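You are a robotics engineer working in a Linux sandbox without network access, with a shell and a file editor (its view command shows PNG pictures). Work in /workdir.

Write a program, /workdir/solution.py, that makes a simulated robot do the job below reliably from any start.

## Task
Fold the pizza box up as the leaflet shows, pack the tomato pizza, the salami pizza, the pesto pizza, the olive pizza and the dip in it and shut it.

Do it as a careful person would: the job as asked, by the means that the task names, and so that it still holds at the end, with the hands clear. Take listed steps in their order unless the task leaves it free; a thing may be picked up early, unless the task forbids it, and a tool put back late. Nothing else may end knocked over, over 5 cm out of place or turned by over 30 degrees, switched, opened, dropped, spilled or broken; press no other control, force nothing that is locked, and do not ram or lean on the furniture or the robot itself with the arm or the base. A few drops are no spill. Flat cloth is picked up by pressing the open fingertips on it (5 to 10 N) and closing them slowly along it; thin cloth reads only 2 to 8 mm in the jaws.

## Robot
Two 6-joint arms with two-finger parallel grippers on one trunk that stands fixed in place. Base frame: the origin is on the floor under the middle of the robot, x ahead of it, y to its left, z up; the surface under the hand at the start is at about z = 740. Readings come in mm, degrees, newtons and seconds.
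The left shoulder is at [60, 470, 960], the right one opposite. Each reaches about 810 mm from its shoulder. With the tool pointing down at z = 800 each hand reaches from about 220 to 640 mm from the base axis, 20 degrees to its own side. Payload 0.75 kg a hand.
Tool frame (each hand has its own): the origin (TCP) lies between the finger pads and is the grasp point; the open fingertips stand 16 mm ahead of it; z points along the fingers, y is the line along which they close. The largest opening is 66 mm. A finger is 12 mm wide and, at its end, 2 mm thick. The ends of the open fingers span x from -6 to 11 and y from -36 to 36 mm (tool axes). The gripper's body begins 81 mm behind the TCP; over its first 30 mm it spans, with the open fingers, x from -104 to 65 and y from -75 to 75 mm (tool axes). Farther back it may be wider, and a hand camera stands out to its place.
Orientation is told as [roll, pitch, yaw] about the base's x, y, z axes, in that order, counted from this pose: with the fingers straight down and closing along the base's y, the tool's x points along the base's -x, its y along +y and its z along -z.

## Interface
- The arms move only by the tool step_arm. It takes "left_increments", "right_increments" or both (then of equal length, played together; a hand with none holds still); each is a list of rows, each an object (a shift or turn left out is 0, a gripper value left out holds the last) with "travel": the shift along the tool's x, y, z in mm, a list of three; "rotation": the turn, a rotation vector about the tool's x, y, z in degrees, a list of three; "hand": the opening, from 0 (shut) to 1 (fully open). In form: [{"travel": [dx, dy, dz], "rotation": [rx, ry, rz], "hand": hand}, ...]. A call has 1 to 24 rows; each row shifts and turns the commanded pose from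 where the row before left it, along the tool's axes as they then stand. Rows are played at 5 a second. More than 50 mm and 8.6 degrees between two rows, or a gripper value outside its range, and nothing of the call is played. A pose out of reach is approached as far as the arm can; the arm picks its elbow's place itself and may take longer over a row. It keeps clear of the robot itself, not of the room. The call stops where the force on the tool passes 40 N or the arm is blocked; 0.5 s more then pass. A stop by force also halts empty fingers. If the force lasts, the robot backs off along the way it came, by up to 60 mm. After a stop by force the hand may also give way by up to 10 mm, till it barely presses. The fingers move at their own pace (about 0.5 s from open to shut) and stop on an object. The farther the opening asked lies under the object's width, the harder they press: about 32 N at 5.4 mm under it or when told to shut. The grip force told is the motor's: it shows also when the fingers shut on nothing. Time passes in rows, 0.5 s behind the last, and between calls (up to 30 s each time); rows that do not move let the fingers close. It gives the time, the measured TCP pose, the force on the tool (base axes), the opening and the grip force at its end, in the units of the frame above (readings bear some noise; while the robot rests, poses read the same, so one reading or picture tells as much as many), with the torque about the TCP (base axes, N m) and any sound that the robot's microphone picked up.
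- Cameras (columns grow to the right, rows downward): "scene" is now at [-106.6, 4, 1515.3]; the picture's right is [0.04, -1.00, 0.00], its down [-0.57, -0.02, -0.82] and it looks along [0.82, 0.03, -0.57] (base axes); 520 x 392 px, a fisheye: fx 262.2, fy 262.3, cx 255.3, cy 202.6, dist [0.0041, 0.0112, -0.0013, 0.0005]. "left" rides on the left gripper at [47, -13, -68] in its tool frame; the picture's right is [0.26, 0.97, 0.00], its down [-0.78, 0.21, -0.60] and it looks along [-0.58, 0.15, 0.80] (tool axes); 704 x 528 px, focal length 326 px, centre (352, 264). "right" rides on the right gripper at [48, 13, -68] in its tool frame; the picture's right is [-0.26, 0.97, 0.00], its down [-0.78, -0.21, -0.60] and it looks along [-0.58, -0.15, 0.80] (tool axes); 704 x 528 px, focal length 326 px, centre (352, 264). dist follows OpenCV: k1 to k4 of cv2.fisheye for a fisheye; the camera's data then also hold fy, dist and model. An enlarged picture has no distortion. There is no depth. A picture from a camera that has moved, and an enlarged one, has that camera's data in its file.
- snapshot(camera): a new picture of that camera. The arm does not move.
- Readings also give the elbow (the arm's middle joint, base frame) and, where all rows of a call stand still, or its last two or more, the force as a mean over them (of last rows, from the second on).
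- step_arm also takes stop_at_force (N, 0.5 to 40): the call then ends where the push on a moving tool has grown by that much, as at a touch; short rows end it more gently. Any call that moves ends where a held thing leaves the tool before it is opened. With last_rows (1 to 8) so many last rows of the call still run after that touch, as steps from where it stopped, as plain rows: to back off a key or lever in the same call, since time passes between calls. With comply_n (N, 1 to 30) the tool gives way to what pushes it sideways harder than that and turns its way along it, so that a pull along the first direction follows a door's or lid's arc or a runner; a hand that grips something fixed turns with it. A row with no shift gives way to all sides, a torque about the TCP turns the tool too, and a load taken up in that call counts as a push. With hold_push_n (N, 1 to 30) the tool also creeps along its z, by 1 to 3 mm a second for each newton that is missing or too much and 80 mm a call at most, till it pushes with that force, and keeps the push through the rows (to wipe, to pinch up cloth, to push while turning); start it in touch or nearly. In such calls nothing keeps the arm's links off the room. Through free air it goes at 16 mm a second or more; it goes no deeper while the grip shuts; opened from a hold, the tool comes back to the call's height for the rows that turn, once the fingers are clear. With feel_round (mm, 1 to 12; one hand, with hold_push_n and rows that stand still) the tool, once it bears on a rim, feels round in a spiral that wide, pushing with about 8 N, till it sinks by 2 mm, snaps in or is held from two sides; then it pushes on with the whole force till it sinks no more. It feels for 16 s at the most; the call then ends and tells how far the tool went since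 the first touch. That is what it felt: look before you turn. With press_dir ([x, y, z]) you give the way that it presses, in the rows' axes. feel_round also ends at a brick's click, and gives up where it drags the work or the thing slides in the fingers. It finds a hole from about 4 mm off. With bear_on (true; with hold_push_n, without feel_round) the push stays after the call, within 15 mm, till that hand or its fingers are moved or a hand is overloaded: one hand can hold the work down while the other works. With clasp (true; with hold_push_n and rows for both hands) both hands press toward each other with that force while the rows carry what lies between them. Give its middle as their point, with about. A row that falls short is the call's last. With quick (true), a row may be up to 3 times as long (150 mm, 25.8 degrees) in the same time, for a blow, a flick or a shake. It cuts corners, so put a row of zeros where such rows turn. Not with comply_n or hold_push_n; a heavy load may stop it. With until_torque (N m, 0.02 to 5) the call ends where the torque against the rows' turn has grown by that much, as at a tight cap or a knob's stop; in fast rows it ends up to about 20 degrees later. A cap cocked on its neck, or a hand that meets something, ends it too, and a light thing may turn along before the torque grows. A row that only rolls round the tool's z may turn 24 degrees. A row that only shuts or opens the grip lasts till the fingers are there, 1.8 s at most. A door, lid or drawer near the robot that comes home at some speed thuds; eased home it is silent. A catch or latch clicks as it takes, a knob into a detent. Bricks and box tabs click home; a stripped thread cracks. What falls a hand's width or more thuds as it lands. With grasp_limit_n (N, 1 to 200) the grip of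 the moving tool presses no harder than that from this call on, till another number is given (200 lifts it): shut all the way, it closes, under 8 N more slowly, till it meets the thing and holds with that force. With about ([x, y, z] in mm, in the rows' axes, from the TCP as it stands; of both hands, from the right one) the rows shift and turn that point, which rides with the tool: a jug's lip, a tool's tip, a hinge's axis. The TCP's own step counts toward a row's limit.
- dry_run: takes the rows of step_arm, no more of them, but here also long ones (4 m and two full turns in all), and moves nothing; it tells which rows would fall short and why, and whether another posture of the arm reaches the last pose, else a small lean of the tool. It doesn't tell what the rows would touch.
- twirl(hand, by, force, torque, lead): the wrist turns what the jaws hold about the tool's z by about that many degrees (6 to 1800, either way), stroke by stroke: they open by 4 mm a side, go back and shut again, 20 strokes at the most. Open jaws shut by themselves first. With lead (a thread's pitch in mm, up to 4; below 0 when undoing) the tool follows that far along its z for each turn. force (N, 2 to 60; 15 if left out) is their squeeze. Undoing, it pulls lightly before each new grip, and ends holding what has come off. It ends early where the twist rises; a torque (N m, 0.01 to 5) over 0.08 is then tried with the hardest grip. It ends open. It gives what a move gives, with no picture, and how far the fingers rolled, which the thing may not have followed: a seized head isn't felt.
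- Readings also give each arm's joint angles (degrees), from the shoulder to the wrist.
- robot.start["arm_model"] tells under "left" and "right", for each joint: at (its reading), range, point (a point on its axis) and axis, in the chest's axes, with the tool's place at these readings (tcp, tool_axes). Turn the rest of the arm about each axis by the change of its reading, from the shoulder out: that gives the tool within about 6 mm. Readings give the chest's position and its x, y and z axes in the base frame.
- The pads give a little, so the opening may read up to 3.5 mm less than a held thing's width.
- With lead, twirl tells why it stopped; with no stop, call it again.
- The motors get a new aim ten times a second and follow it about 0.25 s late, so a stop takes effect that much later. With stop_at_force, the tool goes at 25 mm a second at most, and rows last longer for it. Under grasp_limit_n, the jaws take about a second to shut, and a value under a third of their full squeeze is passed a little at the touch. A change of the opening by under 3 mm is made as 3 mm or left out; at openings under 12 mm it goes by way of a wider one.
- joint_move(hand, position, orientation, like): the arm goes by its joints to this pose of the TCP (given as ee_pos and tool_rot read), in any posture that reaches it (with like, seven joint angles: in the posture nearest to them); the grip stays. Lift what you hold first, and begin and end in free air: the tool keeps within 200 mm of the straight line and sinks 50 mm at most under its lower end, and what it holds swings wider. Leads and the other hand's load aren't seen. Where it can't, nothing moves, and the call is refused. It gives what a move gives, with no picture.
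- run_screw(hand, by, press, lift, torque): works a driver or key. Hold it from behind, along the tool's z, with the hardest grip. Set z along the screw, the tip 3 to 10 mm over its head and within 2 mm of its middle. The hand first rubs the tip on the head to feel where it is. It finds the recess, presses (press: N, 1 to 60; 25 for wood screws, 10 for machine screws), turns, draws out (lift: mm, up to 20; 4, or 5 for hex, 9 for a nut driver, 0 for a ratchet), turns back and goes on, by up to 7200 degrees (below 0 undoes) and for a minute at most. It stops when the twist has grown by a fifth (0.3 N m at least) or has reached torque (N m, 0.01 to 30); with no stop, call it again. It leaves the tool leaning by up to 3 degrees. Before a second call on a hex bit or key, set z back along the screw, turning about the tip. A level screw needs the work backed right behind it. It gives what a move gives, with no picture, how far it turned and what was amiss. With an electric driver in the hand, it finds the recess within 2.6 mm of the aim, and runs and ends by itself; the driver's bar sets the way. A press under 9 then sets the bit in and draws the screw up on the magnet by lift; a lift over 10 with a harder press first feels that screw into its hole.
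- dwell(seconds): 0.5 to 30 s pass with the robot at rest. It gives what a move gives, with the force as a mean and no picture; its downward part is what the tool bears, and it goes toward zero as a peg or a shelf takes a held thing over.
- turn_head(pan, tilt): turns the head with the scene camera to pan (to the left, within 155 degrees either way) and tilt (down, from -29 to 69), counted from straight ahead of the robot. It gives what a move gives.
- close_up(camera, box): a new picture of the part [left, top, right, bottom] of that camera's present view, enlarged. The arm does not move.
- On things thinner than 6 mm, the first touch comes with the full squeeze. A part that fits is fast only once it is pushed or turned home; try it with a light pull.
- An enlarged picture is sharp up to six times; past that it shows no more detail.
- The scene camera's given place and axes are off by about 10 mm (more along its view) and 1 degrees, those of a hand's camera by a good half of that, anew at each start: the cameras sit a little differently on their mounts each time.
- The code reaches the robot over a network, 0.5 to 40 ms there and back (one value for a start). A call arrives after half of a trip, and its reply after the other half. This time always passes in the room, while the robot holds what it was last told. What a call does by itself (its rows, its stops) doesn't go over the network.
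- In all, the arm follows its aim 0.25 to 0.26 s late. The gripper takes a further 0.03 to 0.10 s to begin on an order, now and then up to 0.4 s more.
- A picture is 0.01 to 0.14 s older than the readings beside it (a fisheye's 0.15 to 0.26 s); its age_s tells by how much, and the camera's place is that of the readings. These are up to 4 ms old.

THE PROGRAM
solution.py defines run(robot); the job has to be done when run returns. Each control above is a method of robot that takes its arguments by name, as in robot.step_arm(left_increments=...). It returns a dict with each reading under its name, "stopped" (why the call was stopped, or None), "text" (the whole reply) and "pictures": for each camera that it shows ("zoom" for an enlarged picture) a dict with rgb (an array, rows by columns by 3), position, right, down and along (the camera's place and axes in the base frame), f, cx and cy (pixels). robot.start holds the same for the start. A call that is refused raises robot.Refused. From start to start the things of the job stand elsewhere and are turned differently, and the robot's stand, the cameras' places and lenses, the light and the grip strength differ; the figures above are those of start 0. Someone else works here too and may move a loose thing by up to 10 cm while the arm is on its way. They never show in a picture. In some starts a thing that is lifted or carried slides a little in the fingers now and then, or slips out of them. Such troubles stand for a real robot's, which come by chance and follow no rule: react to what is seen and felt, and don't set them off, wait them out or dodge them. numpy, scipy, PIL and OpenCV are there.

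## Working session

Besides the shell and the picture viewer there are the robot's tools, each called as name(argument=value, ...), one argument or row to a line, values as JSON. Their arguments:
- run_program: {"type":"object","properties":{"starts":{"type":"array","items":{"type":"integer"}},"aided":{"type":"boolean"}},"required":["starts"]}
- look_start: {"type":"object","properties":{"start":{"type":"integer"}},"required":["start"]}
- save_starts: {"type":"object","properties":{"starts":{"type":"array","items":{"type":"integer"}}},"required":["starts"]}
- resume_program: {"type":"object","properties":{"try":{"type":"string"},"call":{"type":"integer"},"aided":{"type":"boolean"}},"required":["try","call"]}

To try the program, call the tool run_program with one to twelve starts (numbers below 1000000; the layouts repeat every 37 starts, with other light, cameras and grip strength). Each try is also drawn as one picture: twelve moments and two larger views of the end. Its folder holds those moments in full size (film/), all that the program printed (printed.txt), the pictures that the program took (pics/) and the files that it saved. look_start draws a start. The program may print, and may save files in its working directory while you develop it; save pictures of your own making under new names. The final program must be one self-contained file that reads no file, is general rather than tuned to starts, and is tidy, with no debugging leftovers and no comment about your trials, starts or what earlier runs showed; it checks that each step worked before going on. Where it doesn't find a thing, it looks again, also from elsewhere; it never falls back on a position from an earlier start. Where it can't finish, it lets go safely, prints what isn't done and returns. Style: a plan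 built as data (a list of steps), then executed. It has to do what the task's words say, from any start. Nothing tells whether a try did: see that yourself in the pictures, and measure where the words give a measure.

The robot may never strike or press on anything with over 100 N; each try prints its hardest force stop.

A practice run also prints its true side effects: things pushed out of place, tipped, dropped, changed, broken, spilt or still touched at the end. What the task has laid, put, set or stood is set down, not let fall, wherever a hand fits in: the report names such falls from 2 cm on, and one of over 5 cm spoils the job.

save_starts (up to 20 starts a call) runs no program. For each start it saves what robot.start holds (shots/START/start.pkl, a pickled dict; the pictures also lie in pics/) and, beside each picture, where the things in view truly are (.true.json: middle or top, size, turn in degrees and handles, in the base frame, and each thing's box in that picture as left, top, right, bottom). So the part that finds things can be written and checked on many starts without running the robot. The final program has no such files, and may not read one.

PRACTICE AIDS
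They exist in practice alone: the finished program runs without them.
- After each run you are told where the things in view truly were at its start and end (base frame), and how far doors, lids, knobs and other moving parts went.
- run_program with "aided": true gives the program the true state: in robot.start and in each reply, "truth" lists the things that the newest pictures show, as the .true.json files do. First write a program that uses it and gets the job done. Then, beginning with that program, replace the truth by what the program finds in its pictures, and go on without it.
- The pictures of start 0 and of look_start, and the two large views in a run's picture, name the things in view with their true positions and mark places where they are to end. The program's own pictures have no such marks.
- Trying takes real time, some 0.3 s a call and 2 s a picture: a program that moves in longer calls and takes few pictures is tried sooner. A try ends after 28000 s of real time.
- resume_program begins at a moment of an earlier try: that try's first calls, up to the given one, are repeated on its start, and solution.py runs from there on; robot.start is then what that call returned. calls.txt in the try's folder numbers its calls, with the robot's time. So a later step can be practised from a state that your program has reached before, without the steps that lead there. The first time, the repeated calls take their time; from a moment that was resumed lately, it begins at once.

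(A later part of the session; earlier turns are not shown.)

```bash
cd /workdir; awk '/ATTEMPT shut/{f=1} f' runs/113_start48/log.txt | cut -c1-220 | tail -36; for s in 50 51 52 54; do echo == $s; grep -B7 -A3 "stopped in row" runs/113_start$s/log.txt | cut -c1-150; done
```

```text
913 ==== ATTEMPT shut the box fw=89 wt=86 iw=93 bw=35 flap=48 fs=89 ffe=90 fbe=89 fwg=95 ns=90 nfe=90 nbe=89 nwg=93 box340,-31,741,2,0
914 travel l:e[-0.3 -0.5  0.8] F[1. 0. 1.] w65.7 g0.1  
915 travel r:e[ 0.9 -1.  -0.9] F[ 1. -0.  1.] w0.0 g25.5  
916 LOOK [340.4 -33.5 740. ] 2.0 d[ 0.4 -2.5] 0.0 m330/0 rms0.29 wt=91.0(86) iw=100.1(93) bw=31.6(35) lid=2.9(-1)
917 approach_lid r:e[-0.3  1.1  0.1] F[ 0. -1. 16.] w0.0 g25.5 box341,-30,741,2,0 tom299,-78,752,93,0 sal387,-71,752,92,0 oli383,26,752,93,0 dip340,-30,756,66,0 
918 approach_lid l:e[-1.1  2.1  1.6] F[-2.  0.  2.] w65.7 g0.1  
919 settle l:e[0.2 0.9 0.4] F[-2. -0.  2.] w65.7 g0.1  
920 swing_lid l:e[-1.5  1.4  0.6] F[-1.  3.  1.] w65.7 g0.0 bw=89 lid=5 
921 swing_lid l:e[1.3 1.1 1.4] F[-1.  4.  3.] w65.7 g0.1 bw=91 lid=63 fbe=90 
922 swing_lid r:e[ 0.3  1.3 -1.5] F[ 3.  0. -3.] w0.0 g25.6 oli383,25,752,93,0 
923 turn_flap_in r:e[-0.5 -1.2 -2.7] F[-0. -1. -3.] w0.0 g26.1 box341,-31,741,2,0 tom299,-79,752,93,0 
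924 settle r:e[-0.1 -0.7 -1.5] F[-2. -0. -2.] w0.0 g25.6 sal387,-72,752,92,0 pes295,17,752,92,0 
925 settle r:e[ 0.1 -0.2 -1. ] F[ 2.  1. -2.] w0.0 g25.7  
926 turn_flap_in l:e[ 1.4 -2.2  2.4] F[0. 3. 2.] w65.7 g0.1 r:e[-0.5 -0.3 -0.7] F[-2. -4.  1.] w0.0 g26.1 flap=61 box341,-32,741,2,0 tom299,-80,752,93,0 sal387,-73,752,92,0 pes295,16,752,92,0 oli384,24,752,93,0 dip340,-3
927 turn_flap_in l:e[ 1.4 -2.2  2.6] F[-2.  7.  6.] w65.7 g0.0 r:e[-0.6 -2.8 -3.5] F[-2. -6. -0.] w0.0 g25.9 lid=62 flap=91 
928 turn_flap_in l:e[ 1.7 -1.8  4.5] F[-2.  4.  4.] w65.7 g0.0 r:e[0.2 0.8 0. ] F[ 1. -2.  2.] w0.0 g25.8 lid=65 flap=97 box341,-32,741,3,0 tom299,-81,752,93,0 sal388,-73,752,92,0 pes296,16,752,93,0 oli384,23,752,93,0 di
929 tuck_flap l:e[ 1.7 -1.5  5.6] F[-2.  7. 15.] w66.0 g1.1 r:e[-0.3 -1.  -3.1] F[ 0. -4. -1.] w0.0 g26.0 lid=68 box342,-33,741,3,0 tom300,-81,752,93,0 
930 tuck_flap l:e[ 1.9 -0.9  9. ] F[-2.  5. 14.] w66.0 g1.2 r:e[-0.8 -2.9 -3.1] F[ 0. -3. -2.] w0.0 g25.5 flap=96 box341,-33,741,2,0 tom299,-81,752,93,0 sal387,-74,752,92,0 pes296,15,752,92,0 
931 tuck_flap l:e[ 2.  -1.7 11.3] F[-3.  9. 16.] w66.0 g1.0 r:e[-1.2 -2.7 -5.3] F[-1. -3. -4.] w0.0 g25.5 flap=98 box341,-34,741,2,0 tom299,-82,752,93,0 sal387,-75,752,92,0 pes296,14,752,92,0 oli384,22,752,92,0 dip340,-3
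932 tuck_flap l:e[ 1.8 -2.  11.2] F[-1.  5. 17.] w66.0 g1.7 r:e[-1.5 -3.5 -5.7] F[ 1. -4. -4.] w0.0 g25.3 oli384,21,752,92,0 
933 tuck_flap l:e[ 1.8 -2.1 11.2] F[-1.  6. 21.] w66.0 g0.9 r:e[-1.4 -3.6 -6.1] F[ 1. -4. -4.] w0.0 g25.9 flap=101 dip340,-34,756,66,0 
934 tuck_flap l:e[ 1.7 -2.7 10.7] F[-3.  5. 23.] w66.0 g1.3 r:e[-2.3 -4.5 -7.8] F[ 0. -4. -4.] w0.0 g25.6 lid=69 flap=103 box341,-35,741,2,0 tom298,-82,752,92,0 sal386,-76,752,91,0 oli384,20,752,92,0 dip340,-34,756,65,0 
935 tuck_flap l:e[ 1.5 -2.5 10.1] F[-0.  4. 26.] w66.0 g1.8 r:e[-2.2 -7.3 -9.7] F[-0. -5. -6.] w0.0 g26.0 lid=70 
936 let_lid_back r:e[-0.1 -0.  -1. ] F[ 3.  2. -3.] w0.0 g25.8 bw=87 lid=95 flap=85 box339,-36,741,2,0 tom297,-84,752,93,0 sal385,-77,752,92,0 pes294,12,752,92,0 oli382,19,752,92,0 dip338,-35,756,66,0 
937 let_lid_back l:e[   2.4 -113.7  -28.3] F[ 3. -2. -3.] w65.7 g0.0 box338,-35,741,2,0 tom296,-83,752,93,0 sal385,-76,752,92,0 pes293,13,752,92,0 oli381,20,752,92,0 dip337,-35,756,66,0 
938 let_lid_back l:e[-0.4 -0.8  1.1] F[ 2. -1.  1.] w65.7 g0.1  
939 travel l:e[ -6.1 -77.1 -71.7] F[ 0. -1. -3.] w65.7 g0.1  
940 travel l:e[ 0.3 -0.1  0.3] F[ 4. -0.  1.] w65.7 g0.1  
941 withdraw l:e[ 0.2 -0.1  0.3] F[ 3. -1.  2.] w65.7 g0.0  
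942 travel r:e[-0.3 -0.7 -0.8] F[ 3.  2. -1.] w0.0 g25.6  
943 withdraw r:e[-1.5 -1.4 -0.6] F[ 2.  2. -0.] w65.7 g0.0  
946 LOOK [338.2 -38.4 740. ] 2.1 d[ 0.2 -3.4] 0.1 m270/13 rms0.33 wt=90.8(86) iw=100.0(93) bw=88.8(87) lid=90.9(95) flap=60.6(85)
946 ==== RESULT 913 shut the box bw=89(87) lid=91(95) flap=61(85) ok t2631
946 END fw=89 wt=86 iw=93 bw=87 lid=95 flap=85 fs=90 ffe=90 fbe=89 fwg=94 ns=90 nfe=90 nbe=90 nwg=93 box338,-35,741,2,0
== 50
230 roll_edge r:e[ 0.5 -3.5 -0.4] F[-8. -8. 27.] w54.9 g9.5 ns=23 
231 roll_edge r:e[ 0.6 -3.4  0.4] F[-8. -7. 27.] w54.4 g10.4 ns=29 
232 roll_edge r:e[ 0.4 -3.7 -0.3] F[-8. -7. 27.] w53.9 g8.9 ns=36 box373,-34,742,7,0 
233 roll_edge r:e[ 0.6 -3.7 -0.3] F[-8. -5. 27.] w53.0 g9.2 ns=43 
234 roll_edge r:e[ 0.3 -3.6 -0.1] F[-7. -5. 28.] w52.5 g9.1 ns=46 
235 hold r:e[ 0.3 -3.6 -0.1] F[-4. -3. 24.] w52.4 g9.4  
236 hold  
237 let_go r:e[10.6 -1.8  3.9] F[ 1.  2. -2.] w45.9 g0.0 ns=20 box379,-33,742,8,0 stopped in row 2 (right hand): the held thing left the tool; the com
238 let_go r:e[ 2.4 -0.5  0.4] F[2. 2. 5.] w65.6 g0.0 box382,-30,742,8,0 
239 let_go r:e[-0.7 -1.4 -5.1] F[-1. -1. -2.] w66.0 g0.1  
240 travel l:e[ 0.4 -0.1 -2.2] F[-0. -1.  2.] w65.6 g0.1  
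--
257 lift_edge r:e[-0.6 -0.3 -0. ] F[-5. -6. 27.] w54.9 g0.0  
258 roll_edge r:e[ 0.3 -0.2 -0.7] F[-5. -4. 26.] w51.9 g9.5 ns=29 box381,-30,742,8,0 
259 roll_edge r:e[-0.5 -0.2 -0.2] F[-6. -5. 26.] w50.5 g11.0 ns=42 box381,-30,741,8,0 
260 roll_edge r:e[-0.8 -0.2 -0.4] F[-7. -6. 27.] w48.8 g10.4 ns=55 
261 roll_edge r:e[-1.7 -0.7 -0.6] F[-4. -3. 27.] w46.2 g9.1 ns=67 box381,-30,742,8,0 
262 hold r:e[-1.8 -0.7 -0.7] F[-4. -1. 26.] w46.1 g9.3 box382,-30,742,8,0 
263 hold  
264 let_go r:e[10.8  1.9  4.5] F[0. 1. 1.] w42.3 g2.4 ns=63 box386,-29,741,8,0 stopped in row 2 (right hand): the held thing left the tool; the comman
265 let_go r:e[-1.3  0.7 -0. ] F[3. 2. 4.] w65.3 g0.0 ns=36 box387,-28,742,8,0 
266 let_go r:e[-0.6  1.4 -1.7] F[-1.  1. -2.] w65.8 g0.0  
267 travel l:e[ 0.4  0.3 -2.3] F[-0.  0.  2.] w65.6 g0.1  
--
345 withdraw r:e[ 0.6 -1.6 -0.6] F[3. 2. 0.] w66.0 g0.1  
348 LOOK [364.1 -31.2 740. ] 3.7 d[-0.9  3.8] 0.7 m882/0 rms0.36
349 travel r:e[ 1.7 -3.8 -1.6] F[-4. -4.  0.] w66.0 g0.1  
351 LOOK [364.  -31.4 740. ] 3.7 d[-1.   3.6] 0.7 m438/0 rms0.36
352 come_down r:e[-1.  -1.8 -2. ] F[1. 2. 1.] w66.0 g0.1  
353 settle r:e[-1.5 -1.7 -3.8] F[-3. -3.  0.] w66.0 g0.1  
354 settle r:e[-0.5 -0.3 -0.8] F[-2. -3. -0.] w66.0 g0.0  
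355 come_down r:e[-1.5 -1.4 -1.3] F[-1. -2.  1.] w66.0 g0.0  stopped in row 3 (right hand): the force on the tool passed its limit at 40 N (the readin
356 back_out r:e[-1.3 -1.5 -4.7] F[-1. -0. -2.] w66.0 g0.0  
357 travel l:e[-0.2  0.6 -1.8] F[0. 1. 1.] w66.0 g0.0  
358 withdraw l:e[-0.3  1.1 -2.1] F[-1. -1.  1.] w66.0 g0.1  
--
551 roll_edge r:e[-0.4 -0.9 -0. ] F[ -6. -10.  27.] w59.7 g9.4 wt=12 iw=12 
552 roll_edge r:e[ 0.1 -0.6 -0.1] F[-7. -9. 30.] w59.0 g9.9 wt=15 iw=16 
553 roll_edge r:e[-0.2 -0.6 -0.3] F[-5. -9. 28.] w58.1 g8.8 iw=24 
554 roll_edge r:e[-0.2 -0.6 -0.3] F[ -6. -10.  29.] w56.8 g10.0 wt=11 iw=36 box386,-15,742,-4,0 
555 roll_edge r:e[-0.1 -0.9 -0.3] F[-4. -9. 29.] w56.1 g10.5 wt=9 iw=42 
556 hold r:e[-0.1 -0.9 -0.3] F[-2. -6. 26.] w55.9 g10.4  
557 hold wt=8 iw=43 
558 let_go r:e[-0.3  8.9  5. ] F[0. 1. 0.] w50.0 g0.1 wt=-1 iw=17 ffe=87 box387,-2,742,-4,0 stopped in row 2 (right hand): the held thing left the too
559 let_go r:e[-0.4  0.7  0.4] F[3. 3. 2.] w65.5 g0.1 box388,1,742,-4,0 
560 let_go r:e[ 0.2 -0.2 -0.6] F[ 0. -1. -1.] w65.8 g0.0  
561 travel l:e[-0.8 -0.2 -2. ] F[-2.  1.  0.] w65.6 g0.0  
--
668 roll_edge l:e[-1.   2.4 -0.3] F[-5.  9. 28.] w49.0 g9.2 flap=25 
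669 roll_edge l:e[-0.7  2.5  0.2] F[-4.  8. 27.] w48.3 g9.3 flap=32 
670 roll_edge l:e[-0.7  2.4 -0.1] F[-5. 10. 28.] w47.4 g8.8 flap=40 
671 roll_edge l:e[-0.5  2.2 -0.2] F[-6. 10. 29.] w46.6 g9.6 flap=47 
672 roll_edge l:e[-0.6  2.5  0.2] F[-5. 10. 29.] w46.1 g10.1 flap=51 
673 hold l:e[-0.5  2.5  0.2] F[-1.  5. 29.] w46.1 g9.8  
674 hold  
675 let_go l:e[ -0.5 -11.    2.7] F[ 1. -0. -0.] w39.4 g0.1 flap=26 box360,-143,742,1,0 stopped in row 2 (left hand): the held thing left the tool; th
676 let_go l:e[-0.1 -0.7  0.4] F[ 2. -1.  3.] w65.5 g0.0 box361,-146,742,1,0 
677 let_go l:e[-2.6  2.2 -3.1] F[-0.  1. -1.] w65.8 g0.0 box360,-146,742,1,0 
678 travel l:e[-1.7 -0.7 -0.2] F[ 2. -2.  0.] w65.8 g0.1  
--
731 bend l:e[-0.5 -0.8 -1.2] F[-3.  1.  0.] w17.9 g0.1 flap=20 fwg=67 
732 bend l:e[ 0.7 -1.8 -0.7] F[ 0.  2. -2.] w17.9 g0.2  
733 travel l:e[ 0.2 -0.1 -0.1] F[0. 0. 1.] w61.7 g0.1  
734 pinch_wing l:e[ 0.6  2.  -1. ] F[ 0. -0.  0.] w61.7 g0.1  
735 settle l:e[ 0.6  1.7 -0.9] F[ 1. -1. -3.] w61.7 g0.0  
736 settle l:e[ 0.5  1.7 -0.8] F[ 1.  0. -2.] w61.7 g0.0  
737 settle l:e[ 0.5  1.6 -0.7] F[ 1. -1. -2.] w61.7 g0.1  
738 pinch_wing l:e[5.3 2.6 1.2] F[-0. -0.  0.] w12.9 g4.1 fwg=152 box358,-40,741,1,0 stopped in row 18 (left hand): the held thing left the tool; the 
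739 pinch_wing l:e[ 3.7  4.1 -0.4] F[5. 3. 4.] w12.9 g4.1 r:e[-1.6 -1.3 -0.4] F[-5. -7. 24.] w0.0 g21.1 box357,-40,741,1,0 
740 pinch_wing  
741 pinch_wing l:e[-1.4  0.3 -2.5] F[ 0. -0.  1.] w57.5 g0.0 fwg=90 box357,-39,741,2,0 
--
781 bend  
782 bend l:e[0.7 0.9 0.1] F[ 2. -2. -0.] w17.9 g0.1 flap=20 nwg=68 
783 bend l:e[ 0.7 -0.8 -0.2] F[ 0. -1. -3.] w17.9 g0.1  
784 travel l:e[-12.6  -9.   24.8] F[ 0. -1.  2.] w61.4 g0.1  
785 travel l:e[0.  0.3 0.8] F[ 1. -1.  1.] w61.4 g0.0  
786 pinch_wing l:e[-0.5  1.3  1.6] F[-2.  1.  2.] w61.4 g0.0  
787 settle l:e[-0.4  0.5  1.2] F[-2.  1.  1.] w61.4 g0.0  
788 pinch_wing l:e[-1.5  0.4  0.4] F[ 1. -1. -1.] w5.6 g24.7 bw=38 lid=-2 flap=18 nwg=172 box360,-35,741,-11,0 stopped in row 18 (left hand): the held
789 pinch_wing l:e[-0.8  0.7 -1.3] F[-4.  6.  4.] w13.4 g4.1 r:e[ 0.7 -0.7 -0.2] F[ 3.  1. 13.] w0.0 g20.5 bw=36 flap=20 nwg=154 box360,-36,741,-11,0 
790 pinch_wing box360,-36,741,-12,0 
791 pinch_wing l:e[-0.7  0.2 -1.8] F[-1.  0.  2.] w57.0 g0.0 nwg=86 
792 pinch_wing l:e[ 0.9 -0.5 -1.5] F[ 2.  0. -4.] w57.0 g0.0  
793 pinch_wing l:e[-1.2  1.5 -1.4] F[-3. -0.  2.] w57.0 g0.0  
794 settle l:e[-0.6  0.2 -1.4] F[-0.  1. -2.] w57.0 g0.1  
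795 settle l:e[-0.5  0.1 -1.3] F[-1.  0. -3.] w57.0 g0.1  
796 pinch_wing l:e[-3.4  0.5 -2.1] F[1. 0. 1.] w9.4 g4.0 bw=35 lid=-1 nwg=160 stopped in row 16 (left hand): the held thing left the tool; the command
797 pinch_wing l:e[-2.2  0.5 -1.8] F[-4.  3. -2.] w9.4 g4.1 r:e[ 1.1 -0.9 -0.4] F[-1. -2. 18.] w0.0 g20.4 box361,-36,741,-12,0 
798 pinch_wing bw=36 
799 pinch_wing l:e[-0.6 -0.2 -1.2] F[-2. -0.  1.] w54.7 g0.1 nwg=92 
== 51
89 bear_down r:e[ 0.2 -1.2  0.3] F[-6. -8. 27.] w59.6 g0.1  
90 roll_edge r:e[ 1.5 -1.1 -0.7] F[ 9.  4. 18.] w55.7 g9.2 fs=2 box351,-41,741,0,0 
91 roll_edge r:e[ 2.  -1.8 -0.4] F[ 9.  5. 18.] w54.6 g8.4 fs=8 box349,-41,741,0,0 
92 roll_edge r:e[ 2.3 -1.6 -0.2] F[ 7.  3. 18.] w54.3 g8.1 fs=15 
93 roll_edge r:e[ 2.1 -1.8 -0.4] F[ 8.  4. 19.] w53.8 g8.5 fs=22 
94 roll_edge r:e[ 2.3 -1.7 -0.1] F[ 8.  5. 19.] w53.2 g9.7 fs=28 
95 roll_edge r:e[ 2.7 -2.  -0.3] F[ 8.  3. 15.] w51.5 g7.4 fs=34 box348,-41,741,0,0 
96 roll_edge r:e[ 0.9 -3.2 -2.7] F[-0. -1.  2.] w45.4 g0.1 fs=13 box343,-41,741,-1,0 stopped in row 2 (right hand): the force on the tool passed its l
97 back_out r:e[ 2.2 -0.6 -1.5] F[ 4.  3. -1.] w65.8 g0.1 box342,-41,742,-1,0 
98 travel l:e[ 0.5 -0.5 -1.5] F[ 0. -0.  1.] w65.8 g0.0  
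99 withdraw l:e[ 0.4 -0.3 -1.7] F[-1.  1.  1.] w65.8 g0.1  
--
138 lift_edge r:e[-0.6 -0.5 -0.2] F[ 5.  2. 20.] w52.1 g0.0  
139 roll_edge r:e[-1.9 -0.3 -0.5] F[ 4.  0. 20.] w49.8 g9.8 fs=38 
140 roll_edge r:e[-0.9 -0.2 -0.5] F[ 6.  3. 18.] w46.5 g7.8 fs=52 
141 roll_edge r:e[ 0.2 -0.7 -1.8] F[ 7.  4. 16.] w40.9 g4.7 fs=59 box330,-39,741,-2,0 
142 roll_edge r:e[ 2.  -0.7  0. ] F[ 6.  1. 27.] w40.3 g9.1 fs=71 
143 hold r:e[ 2.  -0.7 -0.1] F[ 5.  0. 26.] w40.3 g9.8  
144 hold  
145 let_go r:e[-14.7   0.6   5. ] F[-0. -2.  4.] w35.3 g4.2 fs=74 box330,-38,741,-2,0 stopped in row 3 (right hand): the held thing left the tool; the
146 let_go r:e[-1.1  0.8 -0.2] F[-4. -5. 11.] w65.8 g0.1 fs=40 box327,-38,741,-2,0 
147 let_go r:e[ 0.8 -0.5 -3.5] F[ 3.  4. -2.] w66.1 g0.1 box327,-38,742,-2,0 
148 travel l:e[-1.7  0.6 -1.4] F[0. 1. 0.] w65.8 g0.1  
--
252 roll_edge r:e[-1.7 -1.1  0.1] F[-8. -9. 27.] w55.4 g8.9 ns=23 
253 roll_edge r:e[-1.6 -1.2  0.1] F[-7. -8. 28.] w54.9 g9.8 ns=30 
254 roll_edge r:e[-1.5 -1.3  0.2] F[-9. -8. 29.] w54.3 g9.1 ns=37 box368,-33,741,10,0 
255 roll_edge r:e[-1.3 -1.3 -0.2] F[-8. -5. 26.] w53.5 g9.0 ns=43 box368,-32,741,10,0 
256 roll_edge r:e[-1.7 -1.4  0. ] F[-8. -8. 29.] w53.2 g9.9 ns=47 
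257 hold r:e[-1.5 -1.4  0.1] F[-6. -5. 26.] w52.9 g9.1  
258 hold box368,-32,742,10,0 
259 let_go r:e[9.2 1.5 4.2] F[-1. -0.  0.] w46.8 g0.0 ns=20 box374,-29,742,11,0 stopped in row 2 (right hand): the held thing left the tool; the comma
260 let_go r:e[ 0.5 -0.9 -0. ] F[3. 3. 4.] w65.5 g0.1 box376,-28,742,12,0 
261 let_go r:e[-1.7 -1.2 -4.2] F[-1.  0. -2.] w65.5 g0.0  
262 travel l:e[-0.7  0.8 -1.5] F[ 1. -1.  1.] w65.8 g0.0  
--
281 lift_edge r:e[ 0.6 -1.2 -0.1] F[-4. -5. 26.] w54.3 g0.0  
282 roll_edge r:e[ 0.8 -1.2 -0.4] F[-6. -6. 27.] w52.6 g9.2 ns=29 
283 roll_edge r:e[ 0.5 -1.3 -0.2] F[-5. -8. 26.] w51.2 g9.5 ns=42 box376,-28,741,12,0 
284 roll_edge r:e[ 1.1 -1.3 -0.3] F[-6. -6. 29.] w49.6 g9.4 ns=56 
285 roll_edge r:e[ 0.5 -1.3 -0.3] F[-5. -6. 26.] w47.3 g8.7 ns=68 
286 hold r:e[ 0.2 -1.4 -0.3] F[-4. -6. 27.] w46.8 g9.2 box376,-28,742,12,0 
287 hold  
288 let_go r:e[12.1  1.6  4.4] F[-1. -1.  0.] w42.3 g4.8 ns=64 box381,-26,741,12,0 stopped in row 2 (right hand): the held thing left the tool; the co
289 let_go r:e[ 0.3  0.  -0.5] F[3. 3. 4.] w65.8 g0.0 ns=37 box382,-25,742,12,0 
290 let_go r:e[-0.5 -1.5 -2. ] F[-0.  0. -2.] w66.1 g0.0  
291 travel l:e[ 0.3 -0.4 -0.5] F[ 0. -0.  1.] w65.8 g0.1  
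--
548 roll_edge r:e[-2.7 -0.5 -0.3] F[-2. -7. 27.] w61.0 g9.0 wt=12 iw=12 
549 roll_edge r:e[-2.5 -0.6 -0.4] F[ -4. -10.  26.] w60.5 g8.8 wt=15 iw=16 
550 roll_edge r:e[-2.5 -0.4 -0.1] F[-4. -8. 26.] w59.6 g8.8 iw=24 
551 roll_edge r:e[-2.3 -0.4 -0.6] F[-4. -8. 28.] w58.5 g9.2 iw=32 
552 roll_edge r:e[-2.4 -0.5 -0.3] F[-3. -9. 28.] w57.7 g8.4 wt=13 iw=39 
553 hold r:e[-2.4 -0.5 -0.3] F[-3. -8. 24.] w57.4 g8.7  
554 hold wt=11 iw=41 
555 let_go r:e[-3.8  7.6  5.1] F[ 1.  1. -1.] w51.5 g0.1 fw=-1 wt=1 iw=19 box365,-21,742,13,0 stopped in row 2 (right hand): the held thing left the t
556 let_go r:e[-0.7  1.4  0.3] F[2. 3. 2.] w65.5 g0.0 box366,-17,742,13,0 
557 let_go r:e[ 0.9 -0.4 -2. ] F[ 1. -1. -2.] w65.8 g0.1  
558 travel l:e[-0.6  0.6 -2.1] F[0. 1. 1.] w66.1 g0.0  
--
652 roll_edge l:e[ 0.5  1.  -0.1] F[-4.  8. 28.] w51.2 g8.6 flap=26 
653 roll_edge l:e[ 0.1  0.9 -0. ] F[-5.  9. 28.] w50.4 g8.7 flap=34 
654 roll_edge l:e[ 0.3  0.6 -0.3] F[-2.  6. 27.] w49.6 g9.2 flap=41 
655 roll_edge l:e[ 0.3  0.8 -0. ] F[-4.  8. 28.] w48.2 g8.9 flap=48 
656 roll_edge l:e[ 0.2  1.1 -0.2] F[-4.  8. 28.] w47.6 g9.6 flap=52 
657 hold l:e[ 0.1  1.1 -0.3] F[-3.  6. 25.] w47.6 g9.2  
658 hold  
659 let_go l:e[  1.5 -12.2   2.1] F[ 0. -1. -1.] w41.2 g0.2 flap=24 box353,-141,742,3,0 stopped in row 2 (left hand): the held thing left the tool; th
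660 let_go l:e[ 0.9 -0.9 -0.2] F[ 3. -3.  4.] w65.5 g0.2 box353,-144,742,3,0 
661 let_go l:e[-1.2  2.  -4.8] F[-0.  1. -2.] w65.8 g0.0  
662 travel l:e[-1.3  0.1 -1.8] F[ 3. -1. -0.] w65.8 g0.0  
--
712 bend l:e[ 0.7 -0.  -0.3] F[ 5. -1. -2.] w2.0 g31.8 flap=17 fwg=116 
713 bend  
714 bend l:e[-0.1 -0.6 -0.4] F[-4.  1. -1.] w17.9 g0.1 flap=21 fwg=68 
715 bend l:e[ 0.7 -1.9 -0.3] F[ 0.  0. -1.] w17.9 g0.2  
716 travel l:e[-0.4 -0.1  1.1] F[1. 0. 1.] w61.3 g0.1  
717 pinch_wing l:e[0.5 1.4 1.1] F[ 2. -1.  2.] w61.3 g0.0  
718 settle l:e[0.7 0.9 0.4] F[ 2.  0. -1.] w61.3 g0.0  
719 pinch_wing l:e[4.4 1.5 2.7] F[-1.  0.  0.] w12.9 g4.3 fwg=145 box351,-34,741,4,0 stopped in row 18 (left hand): the held thing left the tool; the 
720 pinch_wing l:e[2.8 3.7 0.7] F[5. 3. 3.] w12.9 g4.8 r:e[-2.   1.2  0. ] F[-1.  1. 18.] w0.0 g24.5 box351,-34,741,5,0 
721 pinch_wing box351,-35,741,5,0 
722 pinch_wing l:e[-0.8  0.8 -3.4] F[ 1. -0.  1.] w57.1 g0.1 fwg=86 box350,-35,741,5,0 
723 pinch_wing l:e[-0.5  0.7 -4.2] F[-0. -0. -2.] w57.1 g0.1  
724 pinch_wing l:e[-1.6  1.4 -5.7] F[ 1. -0.  2.] w57.1 g0.1  
725 settle l:e[-1.9  0.3 -5.4] F[ 1. -0. -2.] w57.1 g0.1 lid=-1 
726 settle l:e[-1.6  0.3 -4.8] F[ 1.  0. -2.] w57.1 g0.0  
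727 settle l:e[-1.2  0.3 -3.2] F[ 3. -0. -2.] w57.1 g0.0  
728 pinch_wing l:e[ 2.8  1.7 -1.5] F[-1.  0.  0.] w9.8 g4.8 fwg=151 stopped in row 16 (left hand): the held thing left the tool; the commanded pose is
729 pinch_wing l:e[ 2.5  1.9 -1.7] F[ 5.  1. -2.] w9.8 g5.2 r:e[-2.1  0.7  0.1] F[-3. -4. 23.] w0.0 g24.9  
730 pinch_wing box350,-34,741,6,0 
731 pinch_wing l:e[-0.7  0.5 -3.4] F[ 0. -0.  2.] w54.0 g0.0 fwg=90 
== 52
128 lift_edge r:e[-1.3 -0.3 -0. ] F[ 5.  4. 17.] w53.6 g0.0  
129 roll_edge r:e[-2.2 -0.6 -0.6] F[ 1. -1. 18.] w51.6 g9.7 fs=34 
130 roll_edge r:e[-1.  -1.1 -0.7] F[ 7.  5. 16.] w46.8 g5.5 fs=47 box320,-49,741,3,0 
131 roll_edge r:e[ 0.5 -2.  -1.2] F[ 7.  5. 18.] w42.4 g4.0 fs=55 box316,-49,741,2,0 
132 roll_edge r:e[ 2.  -2.1 -0. ] F[ 5.  2. 22.] w41.6 g9.3 fs=67 box315,-49,741,2,0 
133 hold r:e[ 1.7 -2.2  0.1] F[ 5.  1. 21.] w41.6 g8.8  
134 hold  
135 let_go r:e[-13.7  -0.9   7.1] F[-1. -1.  1.] w36.4 g3.2 fs=69 box315,-49,741,3,0 stopped in row 3 (right hand): the held thing left the tool; the 
136 let_go r:e[-0.9 -0.5 -0.4] F[-4. -4. 10.] w65.6 g0.0 fs=36 box313,-48,742,2,0 
137 let_go r:e[ 0.8  0.  -2.7] F[ 3.  3. -1.] w66.0 g0.1 box313,-49,742,2,0 
138 travel l:e[-0.8  1.  -1.1] F[ 0. -0.  2.] w65.6 g0.1  
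--
238 roll_edge r:e[ 0.1 -2.2 -0.3] F[-8. -7. 28.] w55.6 g10.2 ns=23 box367,-32,741,7,0 
239 roll_edge r:e[ 0.3 -2.3 -0.2] F[-6. -6. 27.] w55.2 g10.8 ns=30 
240 roll_edge r:e[ 0.1 -2.1 -0.2] F[-7. -6. 27.] w54.4 g9.7 ns=36 
241 roll_edge r:e[-2.3 -2.1 -0.9] F[-9. -8. 29.] w50.4 g8.0 ns=41 box367,-32,742,7,0 
242 roll_edge r:e[-5.1 -2.4 -0.3] F[-12.  -9.  30.] w48.8 g8.9 ns=43 
243 hold r:e[-5.1 -2.3 -0.3] F[-7. -5. 27.] w48.8 g8.9  
244 hold ns=42 box368,-32,742,7,0 
245 let_go r:e[5.7 0.  5.4] F[-3. -3.  5.] w43.2 g5.7 ns=41 box370,-30,741,7,0 stopped in row 2 (right hand): the force on the tool passed its limit a
246 back_out r:e[-0.8 -0.5 -2.7] F[ 0. -0. -2.] w66.0 g0.1 ns=18 box369,-32,742,7,0 
247 travel l:e[-0.   0.1 -1.6] F[1. 0. 1.] w65.6 g0.1  
248 withdraw l:e[-0.1  0.1 -1.8] F[ 0. -0.  1.] w65.6 g0.0  
--
350 settle r:e[ 0.5 -0.5 -1.3] F[ 4.  4. -2.] w62.0 g0.0  
351 settle r:e[ 0.5 -0.4 -1.4] F[ 3.  3. -2.] w62.0 g0.0  
352 settle r:e[ 0.2 -1.  -2. ] F[ 4.  4. -2.] w62.0 g0.0  
353 come_down r:e[-0.5 -2.2 -1.5] F[-4. -5. 16.] w62.4 g1.2 box355,-31,741,5,0 
354 stroke r:e[-0.1 -2.2 -0.2] F[ 2.  2. 18.] w54.0 g0.1 fs=83 
355 stroke r:e[ 0.6 -2.2  0. ] F[ 3.  2. 17.] w49.6 g0.0 fs=105 
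356 stroke r:e[ 1.  -1.9  0.6] F[ 3.  2. 23.] w37.6 g0.1 fs=128 
357 stroke r:e[ 5.9 -1.4  2.8] F[1. 0. 5.] w25.2 g2.1 fs=139 ffe=-10 fbe=-10 stopped in row 4 (right hand): the held thing left the tool; the commande
358 stroke r:e[ 4.3 -2.2  0.9] F[ 6.  2. 24.] w28.8 g1.8  
359 stroke r:e[ 4.6 -2.2  1.9] F[ 5.  2. 21.] w24.8 g7.2 fs=145 ffe=-19 fbe=-19 
360 hold r:e[ 4.5 -2.2  1.5] F[ 4. -1. 24.] w24.8 g7.6 fs=146 ffe=-21 fbe=-21 
--
666 bend l:e[-0.3 -0.5  0.2] F[ 5. -4. -3.] w2.0 g27.8 flap=17 fwg=116 box357,-34,741,5,0 
667 bend  
668 bend l:e[-0.8 -1.4  1.4] F[-3.  2.  1.] w18.0 g0.1 fwg=68 
669 bend l:e[-1.2 -2.8  0.8] F[-0.  0. -2.] w18.0 g0.0  
670 travel l:e[-1.1  0.2  2. ] F[ 1. -0.  0.] w60.8 g0.0  
671 pinch_wing l:e[-0.4  1.3  1.2] F[-0.  0.  2.] w60.8 g0.2  
672 settle l:e[-1.1  0.5 -0.2] F[-1.  0.  3.] w60.8 g0.0  
673 pinch_wing l:e[4.9 2.2 4. ] F[-1. -0.  0.] w11.6 g6.2 fwg=146 box355,-33,741,6,0 stopped in row 18 (left hand): the held thing left the tool; the 
674 pinch_wing l:e[4.2 4.1 0.7] F[6. 5. 4.] w11.6 g5.3 r:e[-1.2 -1.  -0.7] F[-6. -8. 24.] w0.0 g21.7  
675 pinch_wing box355,-33,741,7,0 
676 pinch_wing l:e[-0.8 -0.4 -3.1] F[ 0. -0.  2.] w57.2 g0.0 lid=-1 fwg=86 
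677 pinch_wing l:e[-0.8 -1.2 -3.2] F[ 0. -0. -1.] w57.2 g0.1  
678 pinch_wing l:e[-0.9  1.4 -2.1] F[1. 0. 2.] w57.2 g0.2  
679 settle l:e[-0.  -0.  -2.1] F[ 1.  1. -2.] w57.2 g0.1  
680 settle l:e[ 0.1 -0.  -1.7] F[ 2.  0. -2.] w57.2 g0.1  
681 settle l:e[ 0.5 -0.  -1.5] F[ 2. -0. -3.] w57.2 g0.0  
682 pinch_wing l:e[ 3.   1.5 -0.6] F[-1.  1.  1.] w8.0 g7.6 bw=38 fwg=158 box355,-32,741,7,0 stopped in row 16 (left hand): the held thing left the to
683 pinch_wing l:e[ 1.8  1.6 -0.3] F[ 0.  1. -1.] w11.2 g6.1 r:e[-1.2 -0.3 -0.8] F[-0.  0. 17.] w0.0 g22.0 fwg=149 
684 pinch_wing fwg=159 
685 pinch_wing l:e[-2.1  0.1 -2.3] F[ 1. -0.  1.] w54.4 g0.1 fwg=92 
== 54
134 lift_edge r:e[-1.4  0.3 -0.1] F[ 5.  5. 18.] w56.2 g0.0  
135 roll_edge r:e[-2.   0.3 -0.6] F[ 7.  4. 19.] w55.1 g9.7 fs=28 
136 roll_edge r:e[-1.9  0.1 -0.3] F[ 7.  3. 19.] w53.6 g9.2 fs=41 
137 roll_edge r:e[-1.4 -0.4 -1.5] F[ 7.  4. 13.] w47.5 g4.1 fs=50 box306,-50,742,-7,0 
138 roll_edge r:e[ 1.1 -1.4 -0.3] F[ 5.  2. 27.] w45.0 g8.5 fs=59 box304,-50,742,-7,0 
139 hold r:e[ 0.4 -1.5 -0.4] F[ 7. -2. 23.] w45.0 g8.6 box303,-50,741,-7,0 
140 hold  
141 let_go r:e[-13.6   0.8   6.5] F[1. 0. 2.] w38.9 g5.7 fs=62 stopped in row 3 (right hand): the held thing left the tool; the commanded pose is now 
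142 let_go r:e[-1.9 -0.  -0.9] F[-5. -5. 12.] w65.9 g0.1 fs=32 box302,-50,741,-7,0 
143 let_go r:e[ 1.  -0.5 -3.5] F[ 2.  4. -2.] w65.9 g0.1 box302,-50,742,-7,0 
144 travel l:e[ 0.3  0.6 -1.3] F[ 0. -0.  2.] w65.9 g0.1  
--
269 roll_edge r:e[-1.8 -2.2  0.1] F[-7. -7. 31.] w55.1 g9.6 ns=23 
270 roll_edge r:e[-1.7 -2.  -0. ] F[-8. -6. 28.] w54.7 g9.4 ns=30 
271 roll_edge r:e[-1.7 -2.  -0.2] F[-8. -6. 26.] w54.0 g9.2 ns=36 
272 roll_edge r:e[-2.7 -1.6 -0.4] F[-8. -4. 27.] w52.2 g8.4 ns=42 box361,-32,742,6,0 
273 roll_edge r:e[-3.5 -1.8 -0.4] F[-12.  -8.  28.] w51.1 g8.6 ns=45 box361,-32,741,6,0 
274 hold r:e[-3.6 -1.9 -0.5] F[-6. -3. 27.] w51.1 g8.5 box361,-32,742,6,0 
275 hold box361,-31,742,6,0 
276 let_go r:e[ 6.1 -0.8  4.8] F[-2. -2.  1.] w49.3 g0.0 ns=22 box366,-30,742,6,0 stopped in row 1 (right hand): the force on the tool passed its limi
277 back_out r:e[-1.1 -1.4 -3.1] F[-1.  0. -2.] w65.9 g0.2 box367,-29,742,7,0 
278 travel l:e[-1.  -1.2 -2.4] F[-0. -1.  1.] w65.9 g0.0  
279 withdraw l:e[-1.2 -1.2 -2.7] F[-1.  0.  1.] w65.9 g0.0  
--
296 lift_edge r:e[-0.8 -0.7  0.4] F[-6. -6. 27.] w53.6 g0.0 box366,-30,742,7,0 
297 roll_edge r:e[-0.4 -0.5 -0.6] F[-6. -5. 25.] w51.5 g9.9 ns=30 
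298 roll_edge r:e[-1.  -0.2 -0.2] F[-6. -4. 26.] w50.0 g9.9 ns=44 
299 roll_edge r:e[-2.2 -0.6 -0.7] F[-9. -4. 27.] w47.2 g8.8 ns=56 
300 roll_edge r:e[-3.9 -0.7 -0.6] F[-10.  -6.  27.] w44.6 g9.6 ns=68 
301 hold r:e[-4.3 -0.9 -0.7] F[-6. -2. 26.] w44.3 g9.2  
302 hold  
303 let_go r:e[10.6  2.9  6.5] F[-0.  1. -0.] w40.7 g0.5 ns=59 box372,-27,742,7,0 stopped in row 2 (right hand): the held thing left the tool; the com
304 let_go r:e[-0.5  0.4 -0.7] F[2. 4. 2.] w65.9 g0.1 ns=36 box373,-27,742,7,0 
305 let_go r:e[-1.6 -1.3 -2.7] F[-1. -1. -2.] w65.9 g0.0  
306 travel l:e[ 0.1 -0.2 -0.4] F[-0. -1.  2.] w65.9 g0.1  
--
390 settle r:e[ 1.3  0.2 -3.3] F[ 3.  4. -2.] w63.0 g0.1  
391 settle r:e[ 1.2  0.5 -2. ] F[ 4.  4. -1.] w63.0 g0.1  
392 settle r:e[ 0.9 -0.1 -2. ] F[ 3.  4. -2.] w63.0 g0.1  
393 come_down r:e[ 1.5 -1.5 -0.6] F[ 2.  0. 20.] w63.0 g0.6 box349,-30,741,3,0 
394 stroke r:e[ 2.  -1.5 -0.2] F[ 4.  1. 17.] w54.7 g0.1  
395 stroke r:e[ 2.3 -1.9  0. ] F[ 3.  2. 17.] w49.3 g0.1 fs=103 
396 stroke r:e[ 3.1 -1.3  1.4] F[ 1. -1. 26.] w39.2 g0.1 fs=124 
397 stroke r:e[ 6.1 -1.5  1.4] F[1. 0. 5.] w26.3 g1.9 fs=138 ffe=-9 fbe=-9 stopped in row 4 (right hand): the held thing left the tool; the commanded 
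398 stroke r:e[ 4.  -2.1  0.7] F[ 8.  4. 15.] w27.4 g4.1 fs=141 ffe=-13 fbe=-13 box348,-31,741,3,0 
399 stroke r:e[ 3.5 -2.6  1.4] F[ 4.  1. 21.] w24.8 g7.7 fs=145 ffe=-19 fbe=-19 box347,-31,741,2,0 
400 hold r:e[ 3.4 -2.6  1.4] F[ 3. -1. 23.] w24.8 g7.5 ffe=-21 fbe=-21 
--
434 travel r:e[-0.   0.8 -0.4] F[-2. -4.  0.] w63.0 g0.0  
436 LOOK [360.3 -27.7 740. ] 3.0 d[11.3  0.3] 0.0 m531/0 rms0.40
437 come_down r:e[-0.5  0.6  0.4] F[0. 1. 1.] w63.0 g0.1  
438 come_down r:e[-0.2 -0.6 -0.3] F[-1. -0. 19.] w62.6 g0.1 box349,-28,741,3,0 
439 stroke r:e[-1.1 -0.5 -0.2] F[-4. -6. 23.] w54.7 g0.1 ns=82 
440 stroke r:e[-1.6 -0.5  0.4] F[-5. -5. 24.] w50.0 g0.1 ns=104 
441 stroke r:e[-1.7 -0.1  1.1] F[-7. -6. 26.] w38.5 g0.1 ns=126 
442 stroke r:e[-5.  -0.   0.6] F[-0. -0.  6.] w28.4 g2.6 ns=139 nfe=-10 nbe=-11 stopped in row 4 (right hand): the held thing left the tool; the comma
443 stroke r:e[-4.1 -0.   0.7] F[-5. -2. 21.] w28.1 g1.3 ns=141 nfe=-12 nbe=-12 
444 stroke r:e[-4.8 -0.3  2.1] F[-4. -1. 26.] w24.5 g8.6 ns=145 nfe=-18 nbe=-18 
445 hold r:e[-4.3 -0.3  1.7] F[-4. -2. 28.] w24.5 g8.4 ns=146 nfe=-21 nbe=-22 
--
564 roll_edge r:e[-1.  -1.5 -0.2] F[ -6. -11.  27.] w60.1 g9.0 wt=12 iw=12 
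565 roll_edge r:e[-1.1 -1.2  0. ] F[-5. -8. 26.] w59.4 g8.8 wt=15 iw=16 
566 roll_edge r:e[-1.  -1.2 -0.2] F[-4. -9. 26.] w58.3 g9.4 iw=23 
567 roll_edge r:e[-1.1 -3.2 -0.6] F[ -4. -10.  26.] w55.4 g8.1 iw=30 
568 roll_edge r:e[-1.  -4.5 -0.4] F[ -6. -12.  29.] w54.0 g8.9 iw=34 
569 hold r:e[-1.1 -4.4 -0.5] F[ -4. -10.  25.] w53.6 g10.1 wt=13 iw=35 box356,-31,742,-2,0 
570 hold wt=12 iw=37 
571 let_go r:e[-1.1  6.1  3.7] F[-0. -1.  4.] w47.9 g0.0 wt=0 iw=15 ffe=84 box357,-21,742,-2,0 stopped in row 2 (right hand): the held thing left the 
572 let_go r:e[ 0.1  0.6 -0.7] F[2. 2. 4.] w65.5 g0.0 box359,-14,742,-3,0 
573 let_go r:e[-0.9 -0.8 -5.6] F[ 0.  0. -2.] w65.9 g0.2  
574 travel l:e[-0.4 -0.1 -1.6] F[-4.  1. -1.] w65.9 g0.0  
--
718 roll_edge l:e[-1.2  2.3  0.1] F[-4. 10. 28.] w51.1 g9.1 flap=26 
719 roll_edge l:e[-0.8  2.3  0.2] F[-5.  9. 26.] w50.4 g9.1 flap=34 
720 roll_edge l:e[-1.   2.2 -0.4] F[-4. 10. 26.] w49.7 g9.1 flap=41 
721 roll_edge l:e[-1.1  2.4 -0.1] F[-4. 10. 27.] w47.9 g8.2 flap=48 
722 roll_edge l:e[-0.8  3.8 -0.3] F[-5. 10. 28.] w46.4 g9.0 flap=51 
723 hold l:e[-0.9  3.7 -0.4] F[-3.  7. 26.] w46.4 g8.9  
724 hold  
725 let_go l:e[ -0.1 -11.4   1.4] F[-1.  0.  1.] w40.7 g0.0 flap=25 box348,-140,742,1,0 stopped in row 2 (left hand): the held thing left the tool; th
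726 let_go l:e[ 0.  -0.4 -0.2] F[ 3. -2.  5.] w65.5 g0.0 box348,-144,742,1,0 
727 let_go l:e[ 0.2  3.7 -4.1] F[ 0. -0. -2.] w65.9 g0.1  
728 travel l:e[ 0.5  0.3 -1.3] F[ 4. -3. -0.] w65.9 g0.0  
--
779 bend  
780 bend l:e[-0.2 -0.2  0.2] F[-4.  1.  0.] w17.6 g0.0 flap=21 fwg=68 box347,-36,741,2,0 
781 bend l:e[-0.3  0.2 -1.7] F[ 0. -0. -2.] w17.6 g0.1  
782 travel l:e[-0.8  0.6 -0.5] F[ 0. -1.  1.] w61.6 g0.1  
783 pinch_wing l:e[ 1.3  2.  -0.1] F[-0.  0.  1.] w61.6 g0.0  
784 settle l:e[ 0.5  0.7 -1.3] F[ 3.  1. -3.] w61.6 g0.1  
785 settle l:e[ 0.5  0.6 -1.1] F[ 2. -0. -2.] w61.6 g0.0  
786 pinch_wing l:e[5.6 2.7 3. ] F[-0. -1.  1.] w12.2 g5.2 fwg=146 box345,-36,741,3,0 stopped in row 18 (left hand): the held thing left the tool; the 
787 pinch_wing l:e[ 4.9  4.8 -0.1] F[3. 5. 5.] w12.2 g5.2 r:e[-0.3  0.3  0.4] F[-3. -4. 21.] w0.0 g25.7  
788 pinch_wing box345,-36,741,4,0 
789 pinch_wing l:e[-0.9  0.  -3.9] F[ 2. -1.  1.] w57.2 g0.1 fwg=86 
790 pinch_wing l:e[-0.2 -1.  -3.1] F[-0.  0. -2.] w57.2 g0.1  
791 pinch_wing l:e[-0.   1.3 -3.1] F[ 0. -0.  1.] w57.2 g0.0  
792 settle l:e[-0.7  0.8 -4.4] F[ 4. -1. -2.] w57.2 g0.1  
793 settle l:e[-0.6  0.7 -4.1] F[ 2. -1. -2.] w57.2 g0.1  
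794 settle l:e[-0.6  0.7 -3.9] F[ 1. -0. -2.] w57.2 g0.0  
795 pinch_wing l:e[ 3.7  2.  -1.6] F[0. 2. 1.] w14.0 g2.8 fwg=142 box345,-35,741,4,0 stopped in row 16 (left hand): the held thing left the tool; the 
796 pinch_wing l:e[ 4.1  2.4 -1.6] F[1. 1. 1.] w13.7 g2.8 r:e[-0.7  1.1  0.1] F[-1. -2.  4.] w0.0 g25.7  stopped in row 2 (left hand): the held thing 
797 pinch_wing l:e[ 4.2  2.5 -1.6] F[-0.  1.  1.] w13.7 g2.5 r:e[-0.7  1.1  0.2] F[-1. -2.  4.] w0.0 g25.7 fwg=140 stopped in row 2 (left hand): the h
798 pinch_wing l:e[ 2.9  2.4 -1.7] F[ 7.  0. -3.] w10.1 g6.5 r:e[-0.5  0.8  0.3] F[ 0.  4. 18.] w0.0 g25.9 fwg=149 box344,-35,741,4,0 
799 pinch_wing box344,-36,741,4,0 
800 pinch_wing l:e[-2.2  0.2 -3.1] F[-0. -2.  2.] w54.4 g0.1 lid=-1 fwg=90 box344,-36,741,5,0 
--
835 bend l:e[-1.2  1.   0.5] F[-6.  4.  2.] w1.8 g32.8 flap=12 nwg=117 
836 bend box348,-33,741,-10,0 
837 bend l:e[ 0.2  0.3 -1.3] F[ 4. -1. -0.] w17.6 g0.0 flap=20 nwg=68 
838 bend l:e[-1.9 -0.1 -1.4] F[ 0. -1. -3.] w17.6 g0.1  
839 travel l:e[-12.2  -8.9  24.1] F[-0. -1.  2.] w60.8 g0.2  
840 travel l:e[ 0.8 -0.2 -0.6] F[ 1. -1.  1.] w60.8 g0.1  
841 pinch_wing l:e[0.7 0.8 0.7] F[-2.  0.  2.] w60.8 g0.1  
842 pinch_wing l:e[-2.9  0.  -0.6] F[-0.  2.  2.] w12.2 g5.2 nwg=152 box349,-33,741,-11,0 stopped in row 18 (left hand): the held thing left the tool;
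843 pinch_wing l:e[-2.4  0.2 -0.6] F[-6.  4.  4.] w11.9 g5.2 r:e[ 0.2 -1.1  0.2] F[ 2.  1. 20.] w0.0 g23.4  
844 pinch_wing box350,-33,741,-11,0 
845 pinch_wing l:e[-1.6  0.5 -2.6] F[-2. -0.  2.] w56.9 g0.0 nwg=90 
846 pinch_wing l:e[-0.3 -0.  -1.8] F[ 1. -1. -3.] w56.9 g0.0  
847 pinch_wing l:e[-1.6  1.8 -1.3] F[-2.  1.  2.] w56.9 g0.0  
848 settle l:e[-2.   1.1 -1.5] F[-0. -0. -3.] w56.9 g0.0  
849 settle l:e[-2.   1.  -1.5] F[-0.  1. -3.] w56.9 g0.1  
850 settle l:e[-1.8  0.9 -1.4] F[ 0.  1. -2.] w56.9 g0.0  
851 pinch_wing l:e[-3.2  0.9 -3.1] F[-1. -0.  0.] w11.9 g5.8 nwg=150 stopped in row 16 (left hand): the held thing left the tool; the commanded pose i
852 pinch_wing l:e[-3.3  1.  -3.1] F[ 0. -0.  0.] w11.9 g5.7 r:e[ 0.3 -1.2  0.1] F[-0.  0.  3.] w0.0 g22.6 nwg=149 stopped in row 1 (left hand): the h
853 pinch_wing l:e[-3.   1.1 -3.2] F[-1.  1. -0.] w8.6 g5.9 r:e[ 0.5 -1.2  0.3] F[ 0. -0.  3.] w0.0 g23.1 nwg=157 stopped in row 2 (left hand): the he
854 pinch_wing l:e[-1.9 -0.7 -1.2] F[-2.  1.  0.] w13.3 g2.0 r:e[ 1.2 -1.6  0.3] F[-4. -7. 25.] w0.0 g22.4 nwg=145 box351,-33,741,-12,0 
855 pinch_wing nwg=149 
856 pinch_wing l:e[-0.7  0.5 -1.7] F[-2. -0.  2.] w54.4 g0.2 nwg=94 
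```

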